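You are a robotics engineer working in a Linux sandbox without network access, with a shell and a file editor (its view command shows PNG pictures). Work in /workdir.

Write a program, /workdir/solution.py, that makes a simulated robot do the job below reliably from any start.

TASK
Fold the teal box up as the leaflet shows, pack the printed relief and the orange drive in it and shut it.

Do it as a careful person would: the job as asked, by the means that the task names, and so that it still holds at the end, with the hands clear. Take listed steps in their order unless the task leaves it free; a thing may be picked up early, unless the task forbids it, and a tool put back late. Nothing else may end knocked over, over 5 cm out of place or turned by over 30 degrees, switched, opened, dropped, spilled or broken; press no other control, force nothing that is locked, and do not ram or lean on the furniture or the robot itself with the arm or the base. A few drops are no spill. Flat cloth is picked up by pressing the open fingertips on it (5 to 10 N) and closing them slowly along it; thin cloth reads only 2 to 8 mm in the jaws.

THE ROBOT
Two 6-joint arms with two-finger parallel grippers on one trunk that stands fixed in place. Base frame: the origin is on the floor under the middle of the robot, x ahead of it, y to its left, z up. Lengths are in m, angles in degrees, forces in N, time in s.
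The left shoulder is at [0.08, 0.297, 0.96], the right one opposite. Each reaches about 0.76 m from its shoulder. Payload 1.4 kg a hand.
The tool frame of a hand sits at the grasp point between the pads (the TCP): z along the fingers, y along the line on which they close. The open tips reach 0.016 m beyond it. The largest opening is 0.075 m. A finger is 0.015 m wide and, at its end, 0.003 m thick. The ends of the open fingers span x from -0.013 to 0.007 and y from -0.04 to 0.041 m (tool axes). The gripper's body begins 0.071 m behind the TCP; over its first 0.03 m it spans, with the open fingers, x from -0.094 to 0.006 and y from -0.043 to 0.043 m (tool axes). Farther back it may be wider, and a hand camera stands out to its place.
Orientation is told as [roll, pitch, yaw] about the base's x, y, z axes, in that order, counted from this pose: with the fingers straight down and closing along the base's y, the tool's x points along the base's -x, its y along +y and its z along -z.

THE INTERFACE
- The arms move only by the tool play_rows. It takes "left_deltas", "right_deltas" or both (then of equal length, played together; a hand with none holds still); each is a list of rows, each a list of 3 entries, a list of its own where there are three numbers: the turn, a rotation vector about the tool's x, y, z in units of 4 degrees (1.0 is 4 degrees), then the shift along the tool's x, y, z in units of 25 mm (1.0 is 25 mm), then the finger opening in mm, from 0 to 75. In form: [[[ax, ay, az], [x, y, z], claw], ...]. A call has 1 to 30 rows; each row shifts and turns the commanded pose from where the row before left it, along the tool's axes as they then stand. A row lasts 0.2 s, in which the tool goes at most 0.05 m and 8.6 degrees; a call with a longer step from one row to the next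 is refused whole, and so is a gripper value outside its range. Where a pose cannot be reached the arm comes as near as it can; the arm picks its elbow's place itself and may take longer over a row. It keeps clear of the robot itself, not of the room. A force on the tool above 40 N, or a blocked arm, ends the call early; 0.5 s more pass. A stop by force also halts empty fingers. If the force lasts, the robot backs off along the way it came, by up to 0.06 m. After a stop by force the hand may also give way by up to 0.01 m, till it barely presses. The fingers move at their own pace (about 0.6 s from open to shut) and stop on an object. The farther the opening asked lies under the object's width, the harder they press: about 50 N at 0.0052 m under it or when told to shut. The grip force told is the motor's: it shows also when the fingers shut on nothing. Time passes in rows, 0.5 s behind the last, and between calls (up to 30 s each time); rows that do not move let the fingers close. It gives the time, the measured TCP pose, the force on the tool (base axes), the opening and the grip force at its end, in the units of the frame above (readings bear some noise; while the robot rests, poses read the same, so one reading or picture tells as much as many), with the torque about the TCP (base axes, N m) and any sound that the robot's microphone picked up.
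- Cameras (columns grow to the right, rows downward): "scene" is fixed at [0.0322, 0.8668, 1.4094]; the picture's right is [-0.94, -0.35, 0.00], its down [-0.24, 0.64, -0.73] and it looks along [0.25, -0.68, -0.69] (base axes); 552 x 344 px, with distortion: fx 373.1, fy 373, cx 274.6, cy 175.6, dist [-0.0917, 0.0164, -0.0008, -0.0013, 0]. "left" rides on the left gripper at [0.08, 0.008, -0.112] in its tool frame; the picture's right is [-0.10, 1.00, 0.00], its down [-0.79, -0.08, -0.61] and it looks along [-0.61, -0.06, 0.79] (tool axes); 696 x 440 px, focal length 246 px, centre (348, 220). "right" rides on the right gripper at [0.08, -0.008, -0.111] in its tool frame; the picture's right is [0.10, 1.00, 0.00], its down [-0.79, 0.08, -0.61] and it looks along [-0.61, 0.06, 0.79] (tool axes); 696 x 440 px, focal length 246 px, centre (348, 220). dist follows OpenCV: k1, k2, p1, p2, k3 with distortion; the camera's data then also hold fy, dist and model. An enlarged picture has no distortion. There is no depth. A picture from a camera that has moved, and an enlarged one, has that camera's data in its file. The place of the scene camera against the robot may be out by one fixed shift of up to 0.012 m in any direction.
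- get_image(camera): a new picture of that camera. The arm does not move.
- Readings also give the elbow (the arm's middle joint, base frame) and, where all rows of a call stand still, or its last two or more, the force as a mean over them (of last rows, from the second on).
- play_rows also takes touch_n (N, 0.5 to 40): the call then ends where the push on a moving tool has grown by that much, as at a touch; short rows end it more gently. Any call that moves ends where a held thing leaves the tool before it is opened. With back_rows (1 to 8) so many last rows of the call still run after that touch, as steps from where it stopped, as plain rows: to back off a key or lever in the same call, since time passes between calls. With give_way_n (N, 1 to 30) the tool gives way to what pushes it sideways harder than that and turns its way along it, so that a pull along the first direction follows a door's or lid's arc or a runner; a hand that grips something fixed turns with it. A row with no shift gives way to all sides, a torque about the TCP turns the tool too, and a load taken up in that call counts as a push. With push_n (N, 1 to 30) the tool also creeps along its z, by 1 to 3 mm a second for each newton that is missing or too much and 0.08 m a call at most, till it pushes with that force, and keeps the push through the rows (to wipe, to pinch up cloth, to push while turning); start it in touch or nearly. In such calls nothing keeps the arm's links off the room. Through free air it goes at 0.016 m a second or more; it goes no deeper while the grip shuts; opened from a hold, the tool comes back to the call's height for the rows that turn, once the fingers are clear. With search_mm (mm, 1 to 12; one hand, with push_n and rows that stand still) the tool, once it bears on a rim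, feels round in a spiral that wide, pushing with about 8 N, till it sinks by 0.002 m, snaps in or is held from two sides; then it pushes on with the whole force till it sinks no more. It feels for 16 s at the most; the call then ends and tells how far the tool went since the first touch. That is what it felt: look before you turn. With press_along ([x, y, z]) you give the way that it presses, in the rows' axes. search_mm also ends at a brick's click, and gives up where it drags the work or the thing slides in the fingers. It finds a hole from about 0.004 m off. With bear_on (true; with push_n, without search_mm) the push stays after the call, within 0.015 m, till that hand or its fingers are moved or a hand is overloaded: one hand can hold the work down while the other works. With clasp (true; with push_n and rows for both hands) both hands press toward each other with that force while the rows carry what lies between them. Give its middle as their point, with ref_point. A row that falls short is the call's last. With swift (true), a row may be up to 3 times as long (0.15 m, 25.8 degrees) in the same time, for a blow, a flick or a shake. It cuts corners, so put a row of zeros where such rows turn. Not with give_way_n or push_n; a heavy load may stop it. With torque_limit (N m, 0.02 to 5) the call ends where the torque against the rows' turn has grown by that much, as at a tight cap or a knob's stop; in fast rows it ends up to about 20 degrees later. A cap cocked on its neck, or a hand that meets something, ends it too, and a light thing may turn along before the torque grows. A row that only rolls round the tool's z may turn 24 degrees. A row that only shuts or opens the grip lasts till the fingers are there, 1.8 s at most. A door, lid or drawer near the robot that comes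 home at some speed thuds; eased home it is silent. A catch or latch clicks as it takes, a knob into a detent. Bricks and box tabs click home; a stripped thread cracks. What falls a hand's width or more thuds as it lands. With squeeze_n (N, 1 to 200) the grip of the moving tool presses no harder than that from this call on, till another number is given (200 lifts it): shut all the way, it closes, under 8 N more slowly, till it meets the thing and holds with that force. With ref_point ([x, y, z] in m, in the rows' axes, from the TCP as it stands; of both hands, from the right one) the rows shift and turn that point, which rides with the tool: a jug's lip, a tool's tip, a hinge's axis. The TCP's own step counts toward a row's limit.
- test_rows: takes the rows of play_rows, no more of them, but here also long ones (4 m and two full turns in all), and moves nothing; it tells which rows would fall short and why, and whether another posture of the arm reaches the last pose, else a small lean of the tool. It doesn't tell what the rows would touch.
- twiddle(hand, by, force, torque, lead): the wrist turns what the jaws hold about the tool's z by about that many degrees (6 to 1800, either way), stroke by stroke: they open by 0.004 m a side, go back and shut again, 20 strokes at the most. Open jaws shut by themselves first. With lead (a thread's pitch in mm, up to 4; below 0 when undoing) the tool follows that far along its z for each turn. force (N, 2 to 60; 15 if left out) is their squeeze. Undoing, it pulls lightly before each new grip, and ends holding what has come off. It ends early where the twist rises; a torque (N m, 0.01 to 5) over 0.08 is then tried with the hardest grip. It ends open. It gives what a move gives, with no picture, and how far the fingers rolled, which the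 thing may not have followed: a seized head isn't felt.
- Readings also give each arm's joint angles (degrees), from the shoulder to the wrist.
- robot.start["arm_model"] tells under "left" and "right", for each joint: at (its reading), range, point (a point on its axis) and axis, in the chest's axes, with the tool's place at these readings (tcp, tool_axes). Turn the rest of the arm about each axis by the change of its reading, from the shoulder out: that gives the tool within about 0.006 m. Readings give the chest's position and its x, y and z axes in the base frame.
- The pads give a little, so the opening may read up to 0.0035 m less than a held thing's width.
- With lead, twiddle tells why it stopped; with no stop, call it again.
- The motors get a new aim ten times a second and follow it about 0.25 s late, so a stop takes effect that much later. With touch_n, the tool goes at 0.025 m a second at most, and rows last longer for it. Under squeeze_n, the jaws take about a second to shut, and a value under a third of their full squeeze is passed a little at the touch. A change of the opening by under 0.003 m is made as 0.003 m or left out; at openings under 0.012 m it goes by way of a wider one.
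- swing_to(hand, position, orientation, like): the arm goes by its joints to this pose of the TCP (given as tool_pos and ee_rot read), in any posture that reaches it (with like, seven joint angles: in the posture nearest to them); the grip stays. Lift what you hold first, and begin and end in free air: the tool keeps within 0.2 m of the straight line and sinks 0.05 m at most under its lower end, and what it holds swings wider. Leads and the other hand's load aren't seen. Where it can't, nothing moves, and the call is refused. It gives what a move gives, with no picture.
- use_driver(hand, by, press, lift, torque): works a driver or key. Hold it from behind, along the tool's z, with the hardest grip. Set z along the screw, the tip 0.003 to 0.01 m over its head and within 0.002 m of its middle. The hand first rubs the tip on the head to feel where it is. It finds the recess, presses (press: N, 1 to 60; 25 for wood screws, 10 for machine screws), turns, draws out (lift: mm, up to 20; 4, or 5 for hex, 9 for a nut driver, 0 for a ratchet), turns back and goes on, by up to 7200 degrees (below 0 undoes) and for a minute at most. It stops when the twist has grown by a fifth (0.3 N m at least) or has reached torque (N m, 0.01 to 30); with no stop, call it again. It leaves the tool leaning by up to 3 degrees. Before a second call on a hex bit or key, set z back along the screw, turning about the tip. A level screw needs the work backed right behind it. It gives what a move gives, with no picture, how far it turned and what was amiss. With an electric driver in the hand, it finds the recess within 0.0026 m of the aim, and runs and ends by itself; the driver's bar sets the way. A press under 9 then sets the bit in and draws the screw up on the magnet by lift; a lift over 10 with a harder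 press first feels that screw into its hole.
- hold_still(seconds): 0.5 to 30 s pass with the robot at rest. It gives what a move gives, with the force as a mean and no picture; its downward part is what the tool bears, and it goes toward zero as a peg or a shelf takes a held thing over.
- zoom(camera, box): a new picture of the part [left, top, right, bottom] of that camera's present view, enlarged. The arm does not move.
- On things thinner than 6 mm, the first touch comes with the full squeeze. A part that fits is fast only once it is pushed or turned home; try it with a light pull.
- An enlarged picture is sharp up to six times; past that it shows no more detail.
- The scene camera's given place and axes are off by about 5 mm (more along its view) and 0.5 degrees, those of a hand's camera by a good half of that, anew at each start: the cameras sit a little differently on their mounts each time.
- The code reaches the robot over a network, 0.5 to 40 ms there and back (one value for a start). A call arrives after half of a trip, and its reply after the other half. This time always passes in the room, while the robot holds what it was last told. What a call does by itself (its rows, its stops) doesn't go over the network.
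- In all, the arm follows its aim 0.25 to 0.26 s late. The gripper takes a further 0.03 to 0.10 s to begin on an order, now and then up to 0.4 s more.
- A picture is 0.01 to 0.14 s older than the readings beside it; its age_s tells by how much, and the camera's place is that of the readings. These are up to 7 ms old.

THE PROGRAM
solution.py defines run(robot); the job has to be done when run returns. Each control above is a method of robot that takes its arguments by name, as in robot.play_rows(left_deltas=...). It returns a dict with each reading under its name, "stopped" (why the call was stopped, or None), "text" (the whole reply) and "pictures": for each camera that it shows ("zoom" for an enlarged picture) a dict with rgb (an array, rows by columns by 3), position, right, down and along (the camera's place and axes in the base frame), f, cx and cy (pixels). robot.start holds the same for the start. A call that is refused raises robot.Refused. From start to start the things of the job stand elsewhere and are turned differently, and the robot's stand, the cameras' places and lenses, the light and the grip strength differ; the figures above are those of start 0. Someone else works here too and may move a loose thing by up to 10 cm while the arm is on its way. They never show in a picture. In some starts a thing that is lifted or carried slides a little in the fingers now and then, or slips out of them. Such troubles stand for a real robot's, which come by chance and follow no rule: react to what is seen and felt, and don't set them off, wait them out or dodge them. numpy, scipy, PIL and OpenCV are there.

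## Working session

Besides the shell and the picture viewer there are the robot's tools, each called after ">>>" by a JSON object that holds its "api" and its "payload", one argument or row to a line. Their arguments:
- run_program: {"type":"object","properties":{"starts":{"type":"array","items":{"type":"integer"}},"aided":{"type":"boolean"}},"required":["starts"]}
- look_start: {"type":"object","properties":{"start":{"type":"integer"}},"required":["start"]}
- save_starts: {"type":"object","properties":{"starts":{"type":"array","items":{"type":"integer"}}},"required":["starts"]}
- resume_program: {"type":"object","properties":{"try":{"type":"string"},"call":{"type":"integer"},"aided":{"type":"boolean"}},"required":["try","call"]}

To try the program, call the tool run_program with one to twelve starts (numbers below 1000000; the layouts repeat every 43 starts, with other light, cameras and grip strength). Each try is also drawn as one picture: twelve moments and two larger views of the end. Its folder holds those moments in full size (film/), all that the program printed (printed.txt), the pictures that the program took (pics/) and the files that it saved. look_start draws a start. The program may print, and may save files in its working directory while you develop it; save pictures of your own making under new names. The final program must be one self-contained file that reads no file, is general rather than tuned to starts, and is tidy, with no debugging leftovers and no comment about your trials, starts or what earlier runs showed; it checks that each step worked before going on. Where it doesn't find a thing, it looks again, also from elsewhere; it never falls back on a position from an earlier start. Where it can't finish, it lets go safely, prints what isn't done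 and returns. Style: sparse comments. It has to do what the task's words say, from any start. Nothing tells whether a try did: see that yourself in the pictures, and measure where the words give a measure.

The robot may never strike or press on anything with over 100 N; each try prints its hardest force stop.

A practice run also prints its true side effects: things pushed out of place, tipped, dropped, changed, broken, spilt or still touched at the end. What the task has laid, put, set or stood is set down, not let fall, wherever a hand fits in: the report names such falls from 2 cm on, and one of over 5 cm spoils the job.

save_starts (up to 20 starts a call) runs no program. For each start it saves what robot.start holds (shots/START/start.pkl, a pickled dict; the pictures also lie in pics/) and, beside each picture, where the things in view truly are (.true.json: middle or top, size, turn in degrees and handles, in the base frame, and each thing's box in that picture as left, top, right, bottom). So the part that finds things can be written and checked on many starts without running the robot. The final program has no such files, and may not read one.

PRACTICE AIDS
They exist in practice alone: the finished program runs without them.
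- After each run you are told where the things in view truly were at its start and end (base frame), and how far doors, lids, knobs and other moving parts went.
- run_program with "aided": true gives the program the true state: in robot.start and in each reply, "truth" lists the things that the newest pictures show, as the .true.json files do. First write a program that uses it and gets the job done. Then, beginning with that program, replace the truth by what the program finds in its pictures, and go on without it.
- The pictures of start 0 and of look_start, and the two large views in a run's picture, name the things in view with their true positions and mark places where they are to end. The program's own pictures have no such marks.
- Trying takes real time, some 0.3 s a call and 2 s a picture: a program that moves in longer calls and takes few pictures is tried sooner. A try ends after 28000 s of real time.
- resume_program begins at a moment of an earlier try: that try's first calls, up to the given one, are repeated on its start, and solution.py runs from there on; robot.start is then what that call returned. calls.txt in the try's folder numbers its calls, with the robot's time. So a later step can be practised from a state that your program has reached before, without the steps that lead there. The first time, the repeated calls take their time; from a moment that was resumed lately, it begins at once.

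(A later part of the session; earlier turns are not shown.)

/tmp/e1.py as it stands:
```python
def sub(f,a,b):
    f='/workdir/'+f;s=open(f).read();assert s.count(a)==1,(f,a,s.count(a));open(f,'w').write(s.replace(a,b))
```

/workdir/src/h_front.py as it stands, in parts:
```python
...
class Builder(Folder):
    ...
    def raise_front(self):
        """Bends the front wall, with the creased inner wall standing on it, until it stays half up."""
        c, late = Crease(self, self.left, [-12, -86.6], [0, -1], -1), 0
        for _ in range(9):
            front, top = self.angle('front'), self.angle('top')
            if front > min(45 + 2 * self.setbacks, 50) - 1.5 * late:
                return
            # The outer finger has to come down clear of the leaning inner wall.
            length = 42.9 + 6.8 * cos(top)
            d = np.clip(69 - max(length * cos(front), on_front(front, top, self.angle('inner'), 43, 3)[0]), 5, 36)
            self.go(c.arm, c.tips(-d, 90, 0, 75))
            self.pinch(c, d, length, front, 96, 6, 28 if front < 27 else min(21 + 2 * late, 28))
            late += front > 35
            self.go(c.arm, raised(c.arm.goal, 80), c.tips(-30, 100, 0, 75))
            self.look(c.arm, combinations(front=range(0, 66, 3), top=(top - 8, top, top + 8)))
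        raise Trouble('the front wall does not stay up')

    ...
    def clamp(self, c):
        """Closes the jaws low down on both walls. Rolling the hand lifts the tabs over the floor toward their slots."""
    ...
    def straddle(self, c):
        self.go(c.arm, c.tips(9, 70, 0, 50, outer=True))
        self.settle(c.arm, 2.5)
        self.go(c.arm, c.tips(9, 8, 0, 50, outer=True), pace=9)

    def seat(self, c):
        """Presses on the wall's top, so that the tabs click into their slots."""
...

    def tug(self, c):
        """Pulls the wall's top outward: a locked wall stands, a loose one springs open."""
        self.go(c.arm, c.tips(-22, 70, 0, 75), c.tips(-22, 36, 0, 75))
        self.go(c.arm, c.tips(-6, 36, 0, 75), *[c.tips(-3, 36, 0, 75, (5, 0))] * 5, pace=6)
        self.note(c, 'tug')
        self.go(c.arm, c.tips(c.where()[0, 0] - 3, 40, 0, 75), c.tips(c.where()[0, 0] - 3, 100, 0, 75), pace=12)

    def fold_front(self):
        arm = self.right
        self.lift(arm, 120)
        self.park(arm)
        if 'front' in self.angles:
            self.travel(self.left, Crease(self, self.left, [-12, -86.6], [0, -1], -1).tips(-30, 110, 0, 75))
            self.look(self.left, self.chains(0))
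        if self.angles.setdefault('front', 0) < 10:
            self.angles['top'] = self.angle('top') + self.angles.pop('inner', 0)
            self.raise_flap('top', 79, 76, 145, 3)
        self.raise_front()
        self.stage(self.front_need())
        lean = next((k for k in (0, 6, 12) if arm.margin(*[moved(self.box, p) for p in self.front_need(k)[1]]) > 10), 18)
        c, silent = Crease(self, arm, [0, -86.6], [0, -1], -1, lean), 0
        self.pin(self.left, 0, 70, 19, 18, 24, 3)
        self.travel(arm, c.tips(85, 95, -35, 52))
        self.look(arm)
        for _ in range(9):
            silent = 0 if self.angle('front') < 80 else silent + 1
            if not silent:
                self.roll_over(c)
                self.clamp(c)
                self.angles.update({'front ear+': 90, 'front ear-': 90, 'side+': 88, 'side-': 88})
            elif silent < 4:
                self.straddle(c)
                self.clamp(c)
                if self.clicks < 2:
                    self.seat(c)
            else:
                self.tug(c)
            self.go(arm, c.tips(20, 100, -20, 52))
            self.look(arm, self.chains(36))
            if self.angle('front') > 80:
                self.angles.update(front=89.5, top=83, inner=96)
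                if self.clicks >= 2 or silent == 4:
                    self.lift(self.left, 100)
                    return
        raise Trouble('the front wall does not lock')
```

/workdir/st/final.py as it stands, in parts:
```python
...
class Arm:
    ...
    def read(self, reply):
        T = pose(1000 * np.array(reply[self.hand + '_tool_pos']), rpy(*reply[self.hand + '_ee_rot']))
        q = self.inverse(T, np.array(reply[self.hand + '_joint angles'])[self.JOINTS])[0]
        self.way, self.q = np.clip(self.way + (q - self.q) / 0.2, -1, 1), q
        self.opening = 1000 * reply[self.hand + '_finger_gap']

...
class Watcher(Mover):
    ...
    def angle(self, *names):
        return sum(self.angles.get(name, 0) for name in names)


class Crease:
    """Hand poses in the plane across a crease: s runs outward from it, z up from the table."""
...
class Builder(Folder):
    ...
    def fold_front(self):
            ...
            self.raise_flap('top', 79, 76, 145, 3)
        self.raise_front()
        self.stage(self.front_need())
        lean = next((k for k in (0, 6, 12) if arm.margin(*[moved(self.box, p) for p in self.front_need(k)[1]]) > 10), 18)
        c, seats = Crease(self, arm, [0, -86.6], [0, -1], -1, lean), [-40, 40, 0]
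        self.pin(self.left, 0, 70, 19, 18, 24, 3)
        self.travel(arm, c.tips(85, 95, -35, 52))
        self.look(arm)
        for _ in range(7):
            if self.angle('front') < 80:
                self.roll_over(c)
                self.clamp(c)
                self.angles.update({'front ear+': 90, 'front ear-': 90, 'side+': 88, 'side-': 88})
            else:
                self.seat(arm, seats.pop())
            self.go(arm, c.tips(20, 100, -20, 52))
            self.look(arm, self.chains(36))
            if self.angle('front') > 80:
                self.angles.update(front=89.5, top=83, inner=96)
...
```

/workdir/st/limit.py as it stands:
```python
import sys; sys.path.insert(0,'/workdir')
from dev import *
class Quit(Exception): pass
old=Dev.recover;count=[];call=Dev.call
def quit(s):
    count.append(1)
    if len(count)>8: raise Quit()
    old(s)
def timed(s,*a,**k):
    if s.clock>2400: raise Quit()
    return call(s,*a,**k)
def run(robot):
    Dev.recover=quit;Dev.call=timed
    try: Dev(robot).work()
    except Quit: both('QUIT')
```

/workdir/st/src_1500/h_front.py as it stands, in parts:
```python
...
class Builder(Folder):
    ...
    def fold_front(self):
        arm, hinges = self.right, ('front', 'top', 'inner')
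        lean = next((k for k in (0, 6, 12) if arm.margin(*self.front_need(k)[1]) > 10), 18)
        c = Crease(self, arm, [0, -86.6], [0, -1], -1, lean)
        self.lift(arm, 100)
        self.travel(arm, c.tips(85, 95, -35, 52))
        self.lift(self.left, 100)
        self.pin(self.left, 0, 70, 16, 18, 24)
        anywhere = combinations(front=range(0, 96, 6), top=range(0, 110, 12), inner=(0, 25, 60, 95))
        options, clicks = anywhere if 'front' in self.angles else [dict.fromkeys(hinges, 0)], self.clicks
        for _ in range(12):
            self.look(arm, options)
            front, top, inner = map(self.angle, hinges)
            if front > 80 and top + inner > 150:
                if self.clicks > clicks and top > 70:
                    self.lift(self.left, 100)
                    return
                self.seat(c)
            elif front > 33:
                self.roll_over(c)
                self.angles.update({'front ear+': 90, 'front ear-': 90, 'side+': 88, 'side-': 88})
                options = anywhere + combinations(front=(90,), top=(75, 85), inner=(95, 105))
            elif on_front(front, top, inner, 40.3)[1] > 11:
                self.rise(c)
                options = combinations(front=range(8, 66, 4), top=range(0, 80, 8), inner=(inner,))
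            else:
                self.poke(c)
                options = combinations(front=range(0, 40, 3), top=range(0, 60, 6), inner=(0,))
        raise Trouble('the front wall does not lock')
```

```bash
cd /workdir && cat runs/130_start784/log.txt | cut -c1-200; cp st/final.py solution.py
```

```text
start [367. 152.   2.] s-=90 be-=92 inn=108 top=70 fe-=90 fro=90 s+=90 be+=92 None 0.0 52.3
1002 look r 196 0.57 [371.8 152.6   1.3] [ 4.8  0.6 -0.7] 
1004 tug in [-5.4 37.2] out [69.6 36.8] F [ 0.3  5.5 -0.5] gap 75.0 2 s-=90 be-=92 inn=108 top=70 fe-=90 fro=90 s+=90 be+=92
1008 look r 182 0.56 [369.6 153.5   1.2] [ 2.6  1.5 -0.8] fro=90/90 top=83/70 inn=96/108
s-=90 be-=92 inn=108 top=70 fe-=90 fro=90 s+=90 be+=92 0
1014 low in [-34.3   4.3] out [2.2 3.8] F [1.6 2.  4.3] gap 36.5 2 
1015 clamp in [-6.7  3.2] out [2.3 3.2] F [0.6 1.  1.1] gap 9.0 16 s+=88
1016 eased in [-8.6  4.4] out [0.4 4.4] F [ 0.1  1.  11.8] gap 9.0 17 top=73
1017 SOUND click, click
1017 >> seat t=759
1018 above in [-3.9 52.9] out [-3.7 52.9] F [-1.6 -2.2 -0.5] gap 0.2 0 inn=97 top=82
1019 seat in [-6.5 48. ] out [-6.5 48. ] F [ 0.3  0.  12.9] gap 0.0 0 inn=90 top=89
1027 look r 174 0.55 [368.4 153.4   1.3] [ 2.4  1.4 -0.7] fro=91/89 top=83/89 inn=96/90
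s-=89 be-=92 inn=90 top=89 fe-=90 fro=89 s+=89 be+=92 2
1029 tug in [-4.9 38.2] out [70.1 37.7] F [-0.4  5.6 -1.3] gap 75.0 2 
1033 look r 187 0.57 [368.6 153.4   1.3] [ 2.6  1.4 -0.7] fro=90/89 top=83/89 inn=96/90
s-=89 be-=92 inn=90 top=89 fe-=90 fro=89 s+=89 be+=92 2
```

```bash
cd /workdir
python3 - <<'EOF'
exec(open('/tmp/e1.py').read())
s=open('src/h_front.py').read()
a=s.index('    def tug(self, c):');b=s.index('    def fold_front')
open('src/h_front.py','w').write(s[:a]+s[b:])
sub('src/h_front.py','''        c, silent = Crease(self, arm, [0, -86.6], [0, -1], -1, lean), 0
''','''        c = Crease(self, arm, [0, -86.6], [0, -1], -1, lean)
''')
sub('src/h_front.py','''        for _ in range(9):
            silent = 0 if self.angle('front') < 80 else silent + 1
            if not silent:
''','''        for _ in range(7):
            if self.angle('front') < 80:
''')
sub('src/h_front.py','''            elif silent < 4:
                self.straddle(c)
                self.clamp(c)
                if self.clicks < 2:
                    self.seat(c)
            else:
                self.tug(c)
''','''            else:
                # The wall may stand with its tabs on the rims of the slots; it is locked only once both have clicked.
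                self.straddle(c)
                self.clamp(c)
                if self.clicks < 2:
                    self.seat(c)
''')
sub('src/h_front.py','''                if self.clicks >= 2 or silent == 4:''','''                if self.clicks >= 2:''')
EOF
sed -n '/def straddle/,$p' src/h_front.py; grep -n "click" mock2.py; python3 build.py && diff runs/127_start430/solution.py st/final.py; awk '{ if (length>130) print FILENAME": "FNR }' st/final.py; cp st/limit.py solution.py; TOP=final timeout 200 sh mall.sh 10 14 17; cp st/final.py solution.py
```

```text
    def straddle(self, c):
        self.go(c.arm, c.tips(9, 70, 0, 50, outer=True))
        self.settle(c.arm, 2.5)
        self.go(c.arm, c.tips(9, 8, 0, 50, outer=True), pace=9)

    def seat(self, c):
        """Presses on the wall's top, so that the tabs click into their slots."""
        self.go(c.arm, *[c.tips(-4.5, 70, 0, 0)] * 3, c.tips(-4.5, 53, 0, 0))
        self.settle(c.arm, 1)
        self.note(c, 'above')
        self.go(c.arm, c.tips(-4.5, 42, 0, 0), *[c.tips(-4.5, 44, 0, 0, (0, -16))] * 3, pace=4)
        self.note(c, 'seat')
        self.go(c.arm, c.tips(-4.5, 70, 0, 0))

    def fold_front(self):
        arm = self.right
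        self.lift(arm, 120)
        self.park(arm)
        if 'front' in self.angles:
            self.travel(self.left, Crease(self, self.left, [-12, -86.6], [0, -1], -1).tips(-30, 110, 0, 75))
            self.look(self.left, self.chains(0))
        if self.angles.setdefault('front', 0) < 10:
            self.angles['top'] = self.angle('top') + self.angles.pop('inner', 0)
            self.raise_flap('top', 79, 76, 145, 3)
        self.raise_front()
        self.stage(self.front_need())
        lean = next((k for k in (0, 6, 12) if arm.margin(*[moved(self.box, p) for p in self.front_need(k)[1]]) > 10), 18)
        c = Crease(self, arm, [0, -86.6], [0, -1], -1, lean)
        self.pin(self.left, 0, 70, 19, 18, 24, 3)
        self.travel(arm, c.tips(85, 95, -35, 52))
        self.look(arm)
        for _ in range(7):
            if self.angle('front') < 80:
                self.roll_over(c)
                self.clamp(c)
                self.angles.update({'front ear+': 90, 'front ear-': 90, 'side+': 88, 'side-': 88})
            else:
                # The wall may stand with its tabs on the rims of the slots; it is locked only once both have clicked.
                self.straddle(c)
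                self.clamp(c)
                if self.clicks < 2:
                    self.seat(c)
            self.go(arm, c.tips(20, 100, -20, 52))
            self.look(arm, self.chains(36))
            if self.angle('front') > 80:
                self.angles.update(front=89.5, top=83, inner=96)
                if self.clicks >= 2:
                    self.lift(self.left, 100)
                    return
        raise Trouble('the front wall does not lock')
38:                if 'inner' in sc[0]: b.angles.update(front=90,top=85,inner=95);b.clicks+=1
1941 lines; longest 130
1588c1588,1593
<     def seat(self, arm, u):
---
>     def straddle(self, c):
>         self.go(c.arm, c.tips(9, 70, 0, 50, outer=True))
>         self.settle(c.arm, 2.5)
>         self.go(c.arm, c.tips(9, 8, 0, 50, outer=True), pace=9)
> 
>     def seat(self, c):
1590,1591c1595,1598
<         self.pin(arm, u, -82, 20, 8, height=45)
<         self.lift(arm, 85)
---
>         self.go(c.arm, *[c.tips(-4.5, 70, 0, 0)] * 3, c.tips(-4.5, 53, 0, 0))
>         self.settle(c.arm, 1)
>         self.go(c.arm, c.tips(-4.5, 42, 0, 0), *[c.tips(-4.5, 44, 0, 0, (0, -16))] * 3, pace=4)
>         self.go(c.arm, c.tips(-4.5, 70, 0, 0))
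1606c1613
<         c, seats = Crease(self, arm, [0, -86.6], [0, -1], -1, lean), [-40, 40, 0]
---
>         c = Crease(self, arm, [0, -86.6], [0, -1], -1, lean)
1616c1623,1627
<                 self.seat(arm, seats.pop())
---
>                 # The wall may stand with its tabs on the rims of the slots; it is locked only once both have clicked.
>                 self.straddle(c)
>                 self.clamp(c)
>                 if self.clicks < 2:
>                     self.seat(c)
1621c1632
<                 if self.clicks >= 2 or not seats:
---
>                 if self.clicks >= 2:
10: drag 1 take 2 pull 0  time 645 pics 38 cpu 9 tuck apart 21 346 r 362 90 853
14: drag 2 take 3 pull 0  time 681 pics 39 cpu 12 tuck apart 21 369 r 342 108 853
17: drag 4 take 3 pull 1  time 744 pics 41 cpu 13 tuck apart 21 407 r 362 90 853
```

```bash
cd /workdir && cp -r src st/src_131 && cmp st/final.py solution.py && python3 -c "import solution"
```

```text
(no output)
```

>>> {"api": "run_program", "payload": {
  "starts": [1304,1348,1393,1438,1484,1528,1558,1618,1663,1712,1757,1805],
  "aided": false
}}

```text
start 1304: the program ran to its end; ended at 1267 s after 825 calls; force stops 2, the hardest at 40 N; side effects: none; picture: runs/131_start1304/film.png
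truly, at the start (base frame, m): teal box middle [0.354, 0.146, 0.741], turned 3.0 degrees; printed relief middle [0.278, -0.127, 0.752], turned 162.0 degrees; teal box inside top [0.354, 0.148, 0.743], turned 3.0 degrees; orange drive middle [0.431, -0.222, 0.749], turned -103.0 degrees; teal box left side middle [0.251, 0.141, 0.741], turned to 0.0 degrees (shut 90.0, open 0.0); teal box left front ear middle [0.256, 0.031, 0.741], turned to -0.0 degrees (shut 90.0, open 0.0); teal box left back ear middle [0.246, 0.249, 0.741], turned to 0.0 degrees (shut 90.0, open 0.0); teal box front wall middle [0.359, 0.038, 0.741], turned to -0.0 degrees (shut 90.0, open 0.0); teal box back wall middle [0.349, 0.254, 0.741], turned to -0.0 degrees (shut 90.0, open 0.0); teal box wall top middle [0.36, 0.013, 0.741], turned to 0.0 degrees (shut 90.0, open 0.0); teal box right side middle [0.457, 0.151, 0.741], turned to 0.0 degrees (shut 90.0, open 0.0); teal box inner wall middle [0.361, -0.012, 0.741], turned to 0.0 degrees (shut 90.0, open 0.0); teal box right front ear middle [0.462, 0.04, 0.741], turned to -0.0 degrees (shut 90.0, open 0.0); teal box right back ear middle [0.452, 0.258, 0.741], turned to 0.0 degrees (shut 90.0, open 0.0); teal box left lid wing middle [0.251, 0.356, 0.741], turned to 0.0 degrees (shut 90.0, open 0.0); teal box lid middle [0.344, 0.357, 0.741], turned to 0.0 degrees (shut 90.0, open 0.0)
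truly, at the end (base frame, m): teal box middle [0.362, 0.156, 0.741], turned -2.0 degrees; printed relief middle [0.393, 0.157, 0.755], turned -91.0 degrees; teal box inside top [0.362, 0.157, 0.743], turned -2.0 degrees; orange drive middle [0.329, 0.159, 0.752], turned -92.0 degrees; teal box left back ear middle [0.309, 0.242, 0.763], turned to 89.3 degrees (shut 90.0, open 0.0); teal box back wall middle [0.366, 0.243, 0.763], turned to 87.1 degrees (shut 90.0, open 0.0); teal box right back ear middle [0.423, 0.237, 0.763], turned to 89.3 degrees (shut 90.0, open 0.0); teal box left lid wing middle [0.286, 0.163, 0.768], turned to 90.5 degrees (shut 90.0, open 0.0); teal box lid middle [0.363, 0.163, 0.784], turned to 93.1 degrees (shut 90.0, open 0.0); teal box left side middle [0.281, 0.159, 0.763], turned to 89.7 degrees (shut 90.0, open 0.0); teal box right lid wing middle [0.438, 0.157, 0.768], turned to 95.1 degrees (shut 90.0, open 0.0); teal box right side middle [0.444, 0.152, 0.763], turned to 89.6 degrees (shut 90.0, open 0.0); teal box left front ear middle [0.304, 0.075, 0.763], turned to 89.5 degrees (shut 90.0, open 0.0); teal box wall top middle [0.359, 0.072, 0.784], turned to 93.9 degrees (shut 90.0, open 0.0); teal box lid flap middle [0.359, 0.081, 0.767], turned to 86.3 degrees (shut 90.0, open 0.0); teal box inner wall middle [0.359, 0.076, 0.763], turned to 85.2 degrees (shut 90.0, open 0.0)
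truly, parts that move: teal box left side turns from 90 (shut) to 0 (open) degrees: 0 at the start, 0 to 147.2 on the way, 89.7 at the end; teal box left front ear turns from 90 (shut) to 0 (open) degrees: -0 at the start, -25.6 to 151 on the way, 89.5 at the end; teal box left back ear turns from 90 (shut) to 0 (open) degrees: 0 at the start, -26.1 to 151.7 on the way, 89.3 at the end; teal box front wall turns from 90 (shut) to 0 (open) degrees: -0 at the start, -0.4 to 91.5 on the way, 89.3 at the end; teal box back wall turns from 90 (shut) to 0 (open) degrees: -0 at the start, -1.4 to 90.6 on the way, 87.1 at the end; teal box wall top turns from 90 (shut) to 0 (open) degrees: 0 at the start, -0.1 to 139.3 on the way, 93.9 at the end; teal box right side turns from 90 (shut) to 0 (open) degrees: 0 at the start, 0 to 136 on the way, 89.6 at the end; teal box inner wall turns from 90 (shut) to 0 (open) degrees: 0 at the start, -1.3 to 109.4 on the way, 85.2 at the end
Trouble: a move was cut short: stopped in row 5 (left hand): the force on the tool passed its limit at 40 N (the readings are from after the stop); the commanded pose is now the measured one
Trouble: the box has slid away
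Trouble: a move was cut short: stopped in row 5 (left hand): the force on the tool passed its limit at 40 N (the readings are from after the stop); the commanded pose is now the measured one
The box is folded, packed and shut.

start 1348: the program ran to its end; ended at 402 s after 335 calls; force stops 0; side effects: none; picture: runs/131_start1348/film.png
truly, at the start (base frame, m): teal box middle [0.347, 0.17, 0.741], turned -35.0 degrees; printed relief middle [0.441, -0.057, 0.752], turned 164.0 degrees; teal box inside top [0.348, 0.172, 0.743], turned -35.0 degrees; orange drive middle [0.557, -0.054, 0.749], turned 96.0 degrees; teal box front wall middle [0.286, 0.081, 0.741], turned to -0.0 degrees (shut 90.0, open 0.0); teal box wall top middle [0.272, 0.061, 0.741], turned to 0.0 degrees (shut 90.0, open 0.0); teal box left side middle [0.262, 0.229, 0.741], turned to 0.0 degrees (shut 90.0, open 0.0); teal box left front ear middle [0.2, 0.138, 0.741], turned to -0.0 degrees (shut 90.0, open 0.0); teal box inner wall middle [0.258, 0.04, 0.741], turned to 0.0 degrees (shut 90.0, open 0.0); teal box right side middle [0.432, 0.112, 0.741], turned to 0.0 degrees (shut 90.0, open 0.0); teal box right front ear middle [0.369, 0.021, 0.741], turned to -0.0 degrees (shut 90.0, open 0.0); teal box back wall middle [0.409, 0.259, 0.741], turned to -0.0 degrees (shut 90.0, open 0.0); teal box left back ear middle [0.324, 0.317, 0.741], turned to 0.0 degrees (shut 90.0, open 0.0); teal box right back ear middle [0.493, 0.2, 0.741], turned to 0.0 degrees (shut 90.0, open 0.0); teal box lid middle [0.467, 0.344, 0.741], turned to 0.0 degrees (shut 90.0, open 0.0); teal box left lid wing middle [0.392, 0.4, 0.741], turned to 0.0 degrees (shut 90.0,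 open 0.0)
truly, at the end (base frame, m): teal box middle [0.347, 0.17, 0.741], turned -35.0 degrees; printed relief middle [0.404, -0.143, 0.752], turned -142.0 degrees; teal box inside top [0.348, 0.172, 0.743], turned -35.0 degrees; orange drive middle [0.557, -0.054, 0.749], turned 96.0 degrees; teal box left lid wing middle [0.392, 0.4, 0.741], turned to 0.0 degrees (shut 90.0, open 0.0); teal box left back ear middle [0.324, 0.317, 0.741], turned to 0.0 degrees (shut 90.0, open 0.0); teal box lid middle [0.467, 0.344, 0.741], turned to 0.0 degrees (shut 90.0, open 0.0); teal box left side middle [0.262, 0.229, 0.741], turned to 0.0 degrees (shut 90.0, open 0.0); teal box back wall middle [0.409, 0.259, 0.741], turned to -0.0 degrees (shut 90.0, open 0.0); teal box lid flap middle [0.523, 0.425, 0.741], turned to 0.0 degrees (shut 90.0, open 0.0); teal box right lid wing middle [0.546, 0.293, 0.741], turned to 0.0 degrees (shut 90.0, open 0.0); teal box left front ear middle [0.2, 0.138, 0.741], turned to -0.0 degrees (shut 90.0, open 0.0); teal box right back ear middle [0.493, 0.2, 0.741], turned to 0.0 degrees (shut 90.0, open 0.0); teal box front wall middle [0.286, 0.081, 0.741], turned to -0.0 degrees (shut 90.0, open 0.0); teal box right side middle [0.432, 0.112, 0.741], turned to 0.0 degrees (shut 90.0, open 0.0); teal box wall top middle [0.272, 0.061, 0.741], turned to 0.0 degrees (shut 90.0, open 0.0)
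truly, parts that move: teal box front wall turns from 90 (shut) to 0 (open) degrees: -0 at the start, -0 to -0 on the way, -0 at the end; teal box wall top turns from 90 (shut) to 0 (open) degrees: 0 at the start, 0 to 0 on the way, 0 at the end; teal box left side turns from 90 (shut) to 0 (open) degrees: 0 at the start, 0 to 0 on the way, 0 at the end; teal box left front ear turns from 90 (shut) to 0 (open) degrees: -0 at the start, -0 to -0 on the way, -0 at the end; teal box inner wall turns from 90 (shut) to 0 (open) degrees: 0 at the start, 0 to 0 on the way, 0 at the end; teal box right side turns from 90 (shut) to 0 (open) degrees: 0 at the start, 0 to 0 on the way, 0 at the end; teal box right front ear turns from 90 (shut) to 0 (open) degrees: -0 at the start, -0 to -0 on the way, -0 at the end; teal box back wall turns from 90 (shut) to 0 (open) degrees: -0 at the start, -0 to -0 on the way, -0 at the end
Trouble: the relief is not to be made out
Trouble: the relief is not to be made out
Trouble: a move was cut short: stopped in row 13 (right hand): the held thing left the tool; the commanded pose is now the measured one
Trouble: the relief is not to be made out
Trouble: the relief is not to be made out
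Trouble: the relief is not to be made out
Trouble: the relief is not to be made out
Trouble: the relief is not to be made out
Not done: raise the sides; fold the ears in; roll the front wall over; raise the wings and the flap; pack the relief and the drive; shut the lid; draw the hands back

start 1393: the program ran to its end; ended at 1203 s after 747 calls; force stops 0; side effects: none; picture: runs/131_start1393/film.png
truly, at the start (base frame, m): teal box middle [0.386, 0.273, 0.741], turned -161.0 degrees; printed relief middle [0.354, -0.123, 0.752], turned -72.0 degrees; teal box inside top [0.386, 0.272, 0.743], turned -161.0 degrees; orange drive middle [0.677, -0.1, 0.749], turned -61.0 degrees; teal box right side middle [0.288, 0.239, 0.741], turned to 0.0 degrees (shut 90.0, open 0.0); teal box back wall middle [0.422, 0.171, 0.741], turned to -0.0 degrees (shut 90.0, open 0.0); teal box right back ear middle [0.324, 0.137, 0.741], turned to 0.0 degrees (shut 90.0, open 0.0); teal box front wall middle [0.35, 0.375, 0.741], turned to -0.0 degrees (shut 90.0, open 0.0); teal box left side middle [0.483, 0.307, 0.741], turned to 0.0 degrees (shut 90.0, open 0.0); teal box right front ear middle [0.252, 0.343, 0.741], turned to -0.0 degrees (shut 90.0, open 0.0); teal box left back ear middle [0.518, 0.206, 0.741], turned to 0.0 degrees (shut 90.0, open 0.0); teal box wall top middle [0.341, 0.399, 0.741], turned to -0.0 degrees (shut 90.0, open 0.0); teal box lid middle [0.456, 0.074, 0.741], turned to 0.0 degrees (shut 90.0, open 0.0); teal box inner wall middle [0.333, 0.422, 0.741], turned to 0.0 degrees (shut 90.0, open 0.0); teal box right lid wing middle [0.369, 0.04, 0.741], turned to 0.0 degrees (shut 90.0, open 0.0); teal box left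 front ear middle [0.446, 0.411, 0.741], turned to -0.0 degrees (shut 90.0, open 0.0)
truly, at the end (base frame, m): teal box middle [0.374, 0.146, 0.741], turned 5.0 degrees; printed relief middle [0.406, 0.157, 0.755], turned -85.0 degrees; teal box inside top [0.374, 0.148, 0.743], turned 5.0 degrees; orange drive middle [0.339, 0.144, 0.752], turned 95.0 degrees; teal box left back ear middle [0.31, 0.225, 0.763], turned to 89.3 degrees (shut 90.0, open 0.0); teal box back wall middle [0.366, 0.234, 0.763], turned to 87.1 degrees (shut 90.0, open 0.0); teal box right back ear middle [0.424, 0.234, 0.763], turned to 89.3 degrees (shut 90.0, open 0.0); teal box lid middle [0.373, 0.153, 0.784], turned to 93.0 degrees (shut 90.0, open 0.0); teal box left lid wing middle [0.298, 0.144, 0.768], turned to 93.3 degrees (shut 90.0, open 0.0); teal box left side middle [0.292, 0.139, 0.763], turned to 89.8 degrees (shut 90.0, open 0.0); teal box right lid wing middle [0.449, 0.157, 0.768], turned to 95.3 degrees (shut 90.0, open 0.0); teal box right side middle [0.455, 0.153, 0.763], turned to 89.5 degrees (shut 90.0, open 0.0); teal box wall top middle [0.381, 0.063, 0.784], turned to 92.9 degrees (shut 90.0, open 0.0); teal box lid flap middle [0.38, 0.071, 0.767], turned to 86.3 degrees (shut 90.0, open 0.0); leaflet middle [0.698, 0.369, 0.873], turned -86.0 degrees; teal box inner wall middle [0.38, 0.067, 0.763], turned to 86.3 degrees (shut 90.0, open 0.0)
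truly, parts that move: teal box right side turns from 90 (shut) to 0 (open) degrees: 0 at the start, 0 to 146.9 on the way, 89.5 at the end; teal box back wall turns from 90 (shut) to 0 (open) degrees: -0 at the start, -0.7 to 90.6 on the way, 87.1 at the end; teal box right back ear turns from 90 (shut) to 0 (open) degrees: 0 at the start, -25.1 to 159.1 on the way, 89.3 at the end; teal box front wall turns from 90 (shut) to 0 (open) degrees: -0 at the start, -0.4 to 91.1 on the way, 89.3 at the end; teal box left side turns from 90 (shut) to 0 (open) degrees: 0 at the start, 0 to 149.3 on the way, 89.8 at the end; teal box right front ear turns from 90 (shut) to 0 (open) degrees: -0 at the start, -24.6 to 148.1 on the way, 89.5 at the end; teal box left back ear turns from 90 (shut) to 0 (open) degrees: 0 at the start, -34.3 to 159.5 on the way, 89.3 at the end; teal box wall top turns from 90 (shut) to 0 (open) degrees: -0 at the start, -0.1 to 140.8 on the way, 92.9 at the end
The box is folded, packed and shut.

start 1438: the program ran to its end; ended at 1194 s after 765 calls; force stops 0; side effects: none; picture: runs/131_start1438/film.png
truly, at the start (base frame, m): teal box middle [0.321, 0.257, 0.741], turned 21.0 degrees; printed relief middle [0.315, -0.06, 0.752], turned 85.0 degrees; teal box inside top [0.32, 0.259, 0.743], turned 21.0 degrees; orange drive middle [0.493, -0.045, 0.749], turned -18.0 degrees; teal box back wall middle [0.282, 0.358, 0.741], turned to -0.0 degrees (shut 90.0, open 0.0); teal box left side middle [0.225, 0.221, 0.741], turned to 0.0 degrees (shut 90.0, open 0.0); teal box left back ear middle [0.187, 0.321, 0.741], turned to 0.0 degrees (shut 90.0, open 0.0); teal box right side middle [0.417, 0.294,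 0.741], turned to 0.0 degrees (shut 90.0, open 0.0); teal box front wall middle [0.359, 0.156, 0.741], turned to -0.0 degrees (shut 90.0, open 0.0); teal box right back ear middle [0.379, 0.394, 0.741], turned to 0.0 degrees (shut 90.0, open 0.0); teal box left front ear middle [0.264, 0.117, 0.741], turned to -0.0 degrees (shut 90.0, open 0.0); teal box wall top middle [0.368, 0.133, 0.741], turned to -0.0 degrees (shut 90.0, open 0.0); teal box lid middle [0.246, 0.455, 0.741], turned to 0.0 degrees (shut 90.0, open 0.0); teal box left lid wing middle [0.157, 0.424, 0.741], turned to 0.0 degrees (shut 90.0, open 0.0); teal box inner wall middle [0.377, 0.11, 0.741], turned to 0.0 degrees (shut 90.0, open 0.0); teal box right front ear middle [0.456, 0.191, 0.741], turned to -0.0 degrees (shut 90.0, open 0.0)
truly, at the end (base frame, m): teal box middle [0.378, 0.134, 0.741], turned -2.0 degrees; printed relief middle [0.413, 0.142, 0.755], turned 89.0 degrees; teal box inside top [0.378, 0.136, 0.743], turned -2.0 degrees; orange drive middle [0.347, 0.144, 0.752], turned 88.0 degrees; teal box left back ear middle [0.324, 0.219, 0.763], turned to 89.3 degrees (shut 90.0, open 0.0); teal box back wall middle [0.381, 0.222, 0.763], turned to 87.1 degrees (shut 90.0, open 0.0); teal box right back ear middle [0.438, 0.216, 0.763], turned to 89.3 degrees (shut 90.0, open 0.0); teal box lid middle [0.378, 0.141, 0.784], turned to 93.2 degrees (shut 90.0, open 0.0); teal box left lid wing middle [0.302, 0.141, 0.768], turned to 93.3 degrees (shut 90.0, open 0.0); leaflet middle [0.628, 0.379, 0.873], turned -78.0 degrees; teal box left side middle [0.297, 0.137, 0.763], turned to 89.9 degrees (shut 90.0, open 0.0); teal box right lid wing middle [0.454, 0.136, 0.768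], turned to 95.7 degrees (shut 90.0, open 0.0); teal box right side middle [0.46, 0.132, 0.763], turned to 89.8 degrees (shut 90.0, open 0.0); teal box wall top middle [0.376, 0.051, 0.784], turned to 95.0 degrees (shut 90.0, open 0.0); teal box lid flap middle [0.376, 0.059, 0.767], turned to 86.2 degrees (shut 90.0, open 0.0); teal box left front ear middle [0.321, 0.053, 0.763], turned to 89.5 degrees (shut 90.0, open 0.0)
truly, parts that move: teal box back wall turns from 90 (shut) to 0 (open) degrees: -0 at the start, -0.8 to 90.6 on the way, 87.1 at the end; teal box left side turns from 90 (shut) to 0 (open) degrees: 0 at the start, 0 to 148.8 on the way, 89.9 at the end; teal box left back ear turns from 90 (shut) to 0 (open) degrees: 0 at the start, -30.8 to 158.6 on the way, 89.3 at the end; teal box right side turns from 90 (shut) to 0 (open) degrees: 0 at the start, 0 to 148.3 on the way, 89.8 at the end; teal box front wall turns from 90 (shut) to 0 (open) degrees: -0 at the start, -0.3 to 90.8 on the way, 89.3 at the end; teal box right back ear turns from 90 (shut) to 0 (open) degrees: 0 at the start, -28.2 to 152.7 on the way, 89.3 at the end; teal box left front ear turns from 90 (shut) to 0 (open) degrees: -0 at the start, -30.7 to 142.8 on the way, 89.5 at the end; teal box wall top turns from 90 (shut) to 0 (open) degrees: -0 at the start, -0 to 139.9 on the way, 95 at the end
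Trouble: a move was cut short: out of reach
Trouble: a move was cut short: stopped in row 12 (right hand): the held thing left the tool; the commanded pose is now the measured one
The box is folded, packed and shut.

start 1484: the program ran to its end; ended at 1106 s after 686 calls; force stops 0; side effects: none; picture: runs/131_start1484/film.png
truly, at the start (base frame, m): teal box middle [0.404, 0.191, 0.741], turned 1.0 degrees; printed relief middle [0.465, -0.17, 0.752], turned 74.0 degrees; teal box inside top [0.404, 0.193, 0.743], turned 1.0 degrees; orange drive middle [0.562, -0.044, 0.749], turned 153.0 degrees; teal box left side middle [0.301, 0.19, 0.741], turned to 0.0 degrees (shut 90.0, open 0.0); teal box left back ear middle [0.3, 0.297, 0.741], turned to 0.0 degrees (shut 90.0, open 0.0); teal box back wall middle [0.403, 0.299, 0.741], turned to -0.0 degrees (shut 90.0, open 0.0); teal box left front ear middle [0.303, 0.079, 0.741], turned to -0.0 degrees (shut 90.0, open 0.0); teal box front wall middle [0.406, 0.083, 0.741], turned to -0.0 degrees (shut 90.0, open 0.0); teal box wall top middle [0.406, 0.058, 0.741], turned to 0.0 degrees (shut 90.0, open 0.0); teal box right side middle [0.508, 0.192, 0.741], turned to 0.0 degrees (shut 90.0, open 0.0); teal box left lid wing middle [0.308, 0.404, 0.741], turned to 0.0 degrees (shut 90.0, open 0.0); teal box right back ear middle [0.506, 0.3, 0.741], turned to 0.0 degrees (shut 90.0, open 0.0); teal box lid middle [0.402, 0.402, 0.741], turned to 0.0 degrees (shut 90.0, open 0.0); teal box inner wall middle [0.406, 0.033, 0.741], turned to 0.0 degrees (shut 90.0, open 0.0); teal box right front ear middle [0.509, 0.082, 0.741], turned to -0.0 degrees (shut 90.0, open 0.0)
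truly, at the end (base frame, m): teal box middle [0.381, 0.144, 0.741], turned 0.0 degrees; printed relief middle [0.346, 0.147, 0.755], turned -89.0 degrees; teal box inside top [0.381, 0.145, 0.743], turned 0.0 degrees; orange drive middle [0.413, 0.148, 0.752], turned -89.0 degrees; teal box left back ear middle [0.324, 0.227, 0.763], turned to 89.3 degrees (shut 90.0, open 0.0); teal box back wall middle [0.381, 0.231, 0.763], turned to 87.1 degrees (shut 90.0, open 0.0); teal box right back ear middle [0.438, 0.227, 0.763], turned to 89.3 degrees (shut 90.0, open 0.0); teal box left lid wing middle [0.305, 0.147, 0.768], turned to 91.0 degrees (shut 90.0, open 0.0); teal box lid middle [0.381, 0.151, 0.784], turned to 93.2 degrees (shut 90.0, open 0.0); teal box left side middle [0.3, 0.143, 0.763], turned to 89.3 degrees (shut 90.0, open 0.0); teal box right lid wing middle [0.457, 0.148, 0.768], turned to 94.4 degrees (shut 90.0, open 0.0); teal box right side middle [0.463, 0.144, 0.763], turned to 89.3 degrees (shut 90.0, open 0.0); teal box left front ear middle [0.327, 0.06, 0.763], turned to 89.5 degrees (shut 90.0, open 0.0); teal box wall top middle [0.382, 0.06, 0.784], turned to 91.9 degrees (shut 90.0, open 0.0); teal box lid flap middle [0.382, 0.068, 0.767], turned to 86.2 degrees (shut 90.0, open 0.0); teal box inner wall middle [0.382, 0.064, 0.763], turned to 87.2 degrees (shut 90.0, open 0.0)
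truly, parts that move: teal box left side turns from 90 (shut) to 0 (open) degrees: 0 at the start, 0 to 148.3 on the way, 89.3 at the end; teal box left back ear turns from 90 (shut) to 0 (open) degrees: 0 at the start, -28.3 to 155.3 on the way, 89.3 at the end; teal box back wall turns from 90 (shut) to 0 (open) degrees: -0 at the start, -0.4 to 90.6 on the way, 87.1 at the end; teal box left front ear turns from 90 (shut) to 0 (open) degrees: -0 at the start, -28 to 149 on the way, 89.5 at the end; teal box front wall turns from 90 (shut) to 0 (open) degrees: -0 at the start, -0.2 to 91.3 on the way, 89.3 at the end; teal box wall top turns from 90 (shut) to 0 (open) degrees: 0 at the start, -0.1 to 136.5 on the way, 91.9 at the end; teal box right side turns from 90 (shut) to 0 (open) degrees: 0 at the start, 0 to 144.2 on the way, 89.3 at the end; teal box left lid wing turns from 90 (shut) to 0 (open) degrees: 0 at the start, 0 to 153.5 on the way, 91 at the end
Trouble: a move was cut short: out of reach
The box is folded, packed and shut.

start 1528: the program ran to its end; ended at 1314 s after 845 calls; force stops 2, the hardest at 40 N; side effects: none; picture: runs/131_start1528/film.png
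truly, at the start (base frame, m): teal box middle [0.327, 0.09, 0.741], turned -14.0 degrees; printed relief middle [0.517, -0.281, 0.752], turned 133.0 degrees; teal box inside top [0.327, 0.092, 0.743], turned -14.0 degrees; orange drive middle [0.383, -0.344, 0.749], turned -137.0 degrees; teal box left side middle [0.227, 0.116, 0.741], turned to 0.0 degrees (shut 90.0, open 0.0); teal box front wall middle [0.3, -0.015, 0.741], turned to -0.0 degrees (shut 90.0, open 0.0); teal box left front ear middle [0.2, 0.009, 0.741], turned to -0.0 degrees (shut 90.0, open 0.0); teal box wall top middle [0.294, -0.039, 0.741], turned to -0.0 degrees (shut 90.0, open 0.0); teal box inner wall middle [0.288, -0.062, 0.741], turned to 0.0 degrees (shut 90.0, open 0.0); teal box back wall middle [0.354, 0.195, 0.741], turned to -0.0 degrees (shut 90.0, open 0.0); teal box left back ear middle [0.254, 0.22, 0.741], turned to 0.0 degrees (shut 90.0, open 0.0); teal box right side middle [0.427, 0.065, 0.741], turned to 0.0 degrees (shut 90.0, open 0.0); teal box right front ear middle [0.4, -0.042, 0.741], turned to -0.0 degrees (shut 90.0, open 0.0); teal box right back ear middle [0.453, 0.169, 0.741], turned to 0.0 degrees (shut 90.0, open 0.0); teal box lid middle [0.379, 0.295, 0.741], turned to 0.0 degrees (shut 90.0, open 0.0); teal box left lid wing middle [0.289, 0.321, 0.741], turned to 0.0 degrees (shut 90.0, open 0.0)
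truly, at the end (base frame, m): teal box middle [0.351, -0.002, 0.741], turned -28.0 degrees; printed relief middle [0.322, 0.019, 0.755], turned -115.0 degrees; teal box inside top [0.352, -0.001, 0.743], turned -28.0 degrees; orange drive middle [0.386, -0.004, 0.752], turned -117.0 degrees; teal box left lid wing middle [0.318, 0.103, 0.853], turned to 85.3 degrees (shut 90.0, open 0.0); teal box lid middle [0.395, 0.081, 0.854], turned to 53.5 degrees (shut 90.0, open 0.0); teal box lid flap middle [0.384, 0.061, 0.95], turned to -6.3 degrees (shut 90.0, open 0.0); teal box left back ear middle [0.339, 0.098, 0.763], turned to 91.1 degrees (shut 90.0, open 0.0); teal box wall top middle [0.312, -0.076, 0.784], turned to 94.8 degrees (shut 90.0, open 0.0); teal box front wall middle [0.31, -0.079, 0.763], turned to 89.4 degrees (shut 90.0, open 0.0); teal box inner wall middle [0.313, -0.073, 0.763], turned to 84.2 degrees (shut 90.0, open 0.0); teal box back wall middle [0.398, 0.086, 0.758], turned to 50.7 degrees (shut 90.0, open 0.0); teal box left front ear middle [0.264, -0.05, 0.763], turned to 89.5 degrees (shut 90.0, open 0.0); teal box right lid wing middle [0.453, 0.031, 0.853], turned to 97.9 degrees (shut 90.0, open 0.0); teal box left side middle [0.279, 0.036, 0.763], turned to 89.7 degrees (shut 90.0, open 0.0); teal box right side middle [0.423, -0.041, 0.763], turned to 89.8 degrees (shut 90.0, open 0.0)
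truly, parts that move: teal box left side turns from 90 (shut) to 0 (open) degrees: 0 at the start, 0 to 146.7 on the way, 89.7 at the end; teal box front wall turns from 90 (shut) to 0 (open) degrees: -0 at the start, -0.2 to 91.2 on the way, 89.4 at the end; teal box left front ear turns from 90 (shut) to 0 (open) degrees: -0 at the start, -26.4 to 149 on the way, 89.5 at the end; teal box wall top turns from 90 (shut) to 0 (open) degrees: -0 at the start, -0.1 to 137.9 on the way, 94.8 at the end; teal box inner wall turns from 90 (shut) to 0 (open) degrees: 0 at the start, 0 to 108.6 on the way, 84.2 at the end; teal box back wall turns from 90 (shut) to 0 (open) degrees: -0 at the start, -0.6 to 90.6 on the way, 50.7 at the end; teal box left back ear turns from 90 (shut) to 0 (open) degrees: 0 at the start, -26.5 to 157.5 on the way, 91.1 at the end; teal box right side turns from 90 (shut) to 0 (open) degrees: 0 at the start, 0 to 147.3 on the way, 89.8 at the end
Trouble: the front wall does not stand up
Trouble: the box is not where it was expected
Trouble: the box is not where it was expected
Trouble: a move was cut short: stopped in row 14 (left hand): the force on the tool passed its limit at 40 N (the readings are from after the stop); the commanded pose is now the measured one
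Trouble: the box is not where it was expected
Trouble: a move was cut short: out of reach
Trouble: a move was cut short: out of reach
Trouble: a move was cut short: out of reach
Trouble: a move was cut short: out of reach
Not done: shut the lid; draw the hands back

start 1558: the program ran to its end; ended at 1044 s after 638 calls; force stops 0; side effects: none; picture: runs/131_start1558/film.png
truly, at the start (base frame, m): teal box middle [0.447, -0.016, 0.741], turned -27.0 degrees; printed relief middle [0.389, -0.267, 0.752], turned 79.0 degrees; teal box inside top [0.448, -0.014, 0.743], turned -27.0 degrees; orange drive middle [0.628, -0.201, 0.749], turned -34.0 degrees; teal box inner wall middle [0.376, -0.157, 0.741], turned to 0.0 degrees (shut 90.0, open 0.0); teal box wall top middle [0.387, -0.135, 0.741], turned to -0.0 degrees (shut 90.0, open 0.0); teal box front wall middle [0.398, -0.113, 0.741], turned to -0.0 degrees (shut 90.0, open 0.0); teal box left front ear middle [0.306, -0.068, 0.741], turned to -0.0 degrees (shut 90.0, open 0.0); teal box right front ear middle [0.489, -0.161, 0.741], turned to -0.0 degrees (shut 90.0, open 0.0); teal box left side middle [0.355, 0.03, 0.741], turned to 0.0 degrees (shut 90.0, open 0.0); teal box left back ear middle [0.404, 0.126, 0.741], turned to 0.0 degrees (shut 90.0, open 0.0); teal box right side middle [0.539, -0.062, 0.741], turned to 0.0 degrees (shut 90.0, open 0.0); teal box back wall middle [0.496, 0.081, 0.741], turned to -0.0 degrees (shut 90.0, open 0.0); teal box left lid wing middle [0.46, 0.217, 0.741], turned to 0.0 degrees (shut 90.0, open 0.0); teal box lid middle [0.542, 0.173, 0.741], turned to 0.0 degrees (shut 90.0, open 0.0); teal box right back ear middle [0.587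, 0.034, 0.741], turned to 0.0 degrees (shut 90.0, open 0.0)
truly, at the end (base frame, m): teal box middle [0.374, 0.129, 0.741], turned 1.0 degrees; printed relief middle [0.406, 0.137, 0.755], turned 92.0 degrees; teal box inside top [0.374, 0.131, 0.743], turned 1.0 degrees; orange drive middle [0.34, 0.138, 0.752], turned 92.0 degrees; teal box left back ear middle [0.315, 0.211, 0.763], turned to 89.3 degrees (shut 90.0, open 0.0); teal box back wall middle [0.372, 0.217, 0.763], turned to 87.1 degrees (shut 90.0, open 0.0); teal box right back ear middle [0.429, 0.214, 0.763], turned to 89.3 degrees (shut 90.0, open 0.0); teal box lid middle [0.374, 0.136, 0.784], turned to 93.1 degrees (shut 90.0, open 0.0); teal box left lid wing middle [0.298, 0.131, 0.768], turned to 93.2 degrees (shut 90.0, open 0.0); teal box left side middle [0.293, 0.127, 0.763], turned to 89.5 degrees (shut 90.0, open 0.0); teal box right lid wing middle [0.449, 0.135, 0.768], turned to 97.1 degrees (shut 90.0, open 0.0); teal box right side middle [0.456, 0.131, 0.763], turned to 89.3 degrees (shut 90.0, open 0.0); teal box wall top middle [0.376, 0.046, 0.784], turned to 91.8 degrees (shut 90.0, open 0.0); teal box lid flap middle [0.376, 0.054, 0.767], turned to 85.7 degrees (shut 90.0, open 0.0); teal box left front ear middle [0.322, 0.044, 0.763], turned to 89.5 degrees (shut 90.0, open 0.0); teal box inner wall middle [0.376, 0.049, 0.763], turned to 87.8 degrees (shut 90.0, open 0.0)
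truly, parts that move: teal box inner wall turns from 90 (shut) to 0 (open) degrees: 0 at the start, -0.3 to 110 on the way, 87.8 at the end; teal box wall top turns from 90 (shut) to 0 (open) degrees: -0 at the start, -0.1 to 130.8 on the way, 91.8 at the end; teal box front wall turns from 90 (shut) to 0 (open) degrees: -0 at the start, -0.4 to 91.3 on the way, 89.3 at the end; teal box left front ear turns from 90 (shut) to 0 (open) degrees: -0 at the start, -30.9 to 147.3 on the way, 89.5 at the end; teal box right front ear turns from 90 (shut) to 0 (open) degrees: -0 at the start, -22.4 to 143.1 on the way, 89.5 at the end; teal box left side turns from 90 (shut) to 0 (open) degrees: 0 at the start, 0 to 148.9 on the way, 89.5 at the end; teal box left back ear turns from 90 (shut) to 0 (open) degrees: 0 at the start, -31 to 155 on the way, 89.3 at the end; teal box right side turns from 90 (shut) to 0 (open) degrees: 0 at the start, 0 to 146.1 on the way, 89.3 at the end
The box is folded, packed and shut.

start 1618: the program ran to its end; ended at 1294 s after 831 calls; force stops 1, the hardest at 40 N; side effects: none; picture: runs/131_start1618/film.png
truly, at the start (base frame, m): teal box middle [0.441, 0.176, 0.741], turned -27.0 degrees; printed relief middle [0.406, -0.178, 0.752], turned -94.0 degrees; teal box inside top [0.441, 0.178, 0.743], turned -27.0 degrees; orange drive middle [0.532, -0.125, 0.749], turned -140.0 degrees; teal box left front ear middle [0.299, 0.124, 0.741], turned to -0.0 degrees (shut 90.0, open 0.0); teal box left side middle [0.349, 0.223, 0.741], turned to 0.0 degrees (shut 90.0, open 0.0); teal box front wall middle [0.392, 0.08, 0.741], turned to -0.0 degrees (shut 90.0, open 0.0); teal box wall top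 middle [0.381, 0.057, 0.741], turned to 0.0 degrees (shut 90.0, open 0.0); teal box inner wall middle [0.37, 0.036, 0.741], turned to 0.0 degrees (shut 90.0, open 0.0); teal box left back ear middle [0.397, 0.319, 0.741], turned to 0.0 degrees (shut 90.0, open 0.0); teal box back wall middle [0.489, 0.273, 0.741], turned to -0.0 degrees (shut 90.0, open 0.0); teal box right front ear middle [0.483, 0.032, 0.741], turned to -0.0 degrees (shut 90.0, open 0.0); teal box right side middle [0.533, 0.13, 0.741], turned to 0.0 degrees (shut 90.0, open 0.0); teal box left lid wing middle [0.454, 0.41, 0.741], turned to 0.0 degrees (shut 90.0, open 0.0); teal box right back ear middle [0.581, 0.226, 0.741], turned to 0.0 degrees (shut 90.0, open 0.0); teal box lid middle [0.536, 0.365, 0.741], turned to 0.0 degrees (shut 90.0, open 0.0)
truly, at the end (base frame, m): teal box middle [0.397, 0.13, 0.741], turned 0.0 degrees; printed relief middle [0.428, 0.134, 0.755], turned -90.0 degrees; teal box inside top [0.397, 0.132, 0.743], turned 0.0 degrees; orange drive middle [0.363, 0.136, 0.752], turned -90.0 degrees; teal box left back ear middle [0.341, 0.214, 0.763], turned to 89.3 degrees (shut 90.0, open 0.0); teal box back wall middle [0.398, 0.218, 0.763], turned to 87.1 degrees (shut 90.0, open 0.0); teal box right back ear middle [0.455, 0.213, 0.763], turned to 89.3 degrees (shut 90.0, open 0.0); teal box left lid wing middle [0.32, 0.135, 0.768], turned to 90.5 degrees (shut 90.0, open 0.0); teal box left side middle [0.316, 0.131, 0.763], turned to 89.5 degrees (shut 90.0, open 0.0); teal box lid middle [0.397, 0.137, 0.784], turned to 93.0 degrees (shut 90.0, open 0.0); teal box right lid wing middle [0.473, 0.134, 0.768], turned to 94.9 degrees (shut 90.0, open 0.0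); teal box right side middle [0.479, 0.129, 0.763], turned to 89.5 degrees (shut 90.0, open 0.0); teal box left front ear middle [0.342, 0.047, 0.763], turned to 89.5 degrees (shut 90.0, open 0.0); teal box lid flap middle [0.397, 0.055, 0.767], turned to 86.4 degrees (shut 90.0, open 0.0); teal box wall top middle [0.397, 0.046, 0.784], turned to 93.1 degrees (shut 90.0, open 0.0); teal box inner wall middle [0.397, 0.05, 0.763], turned to 86.0 degrees (shut 90.0, open 0.0)
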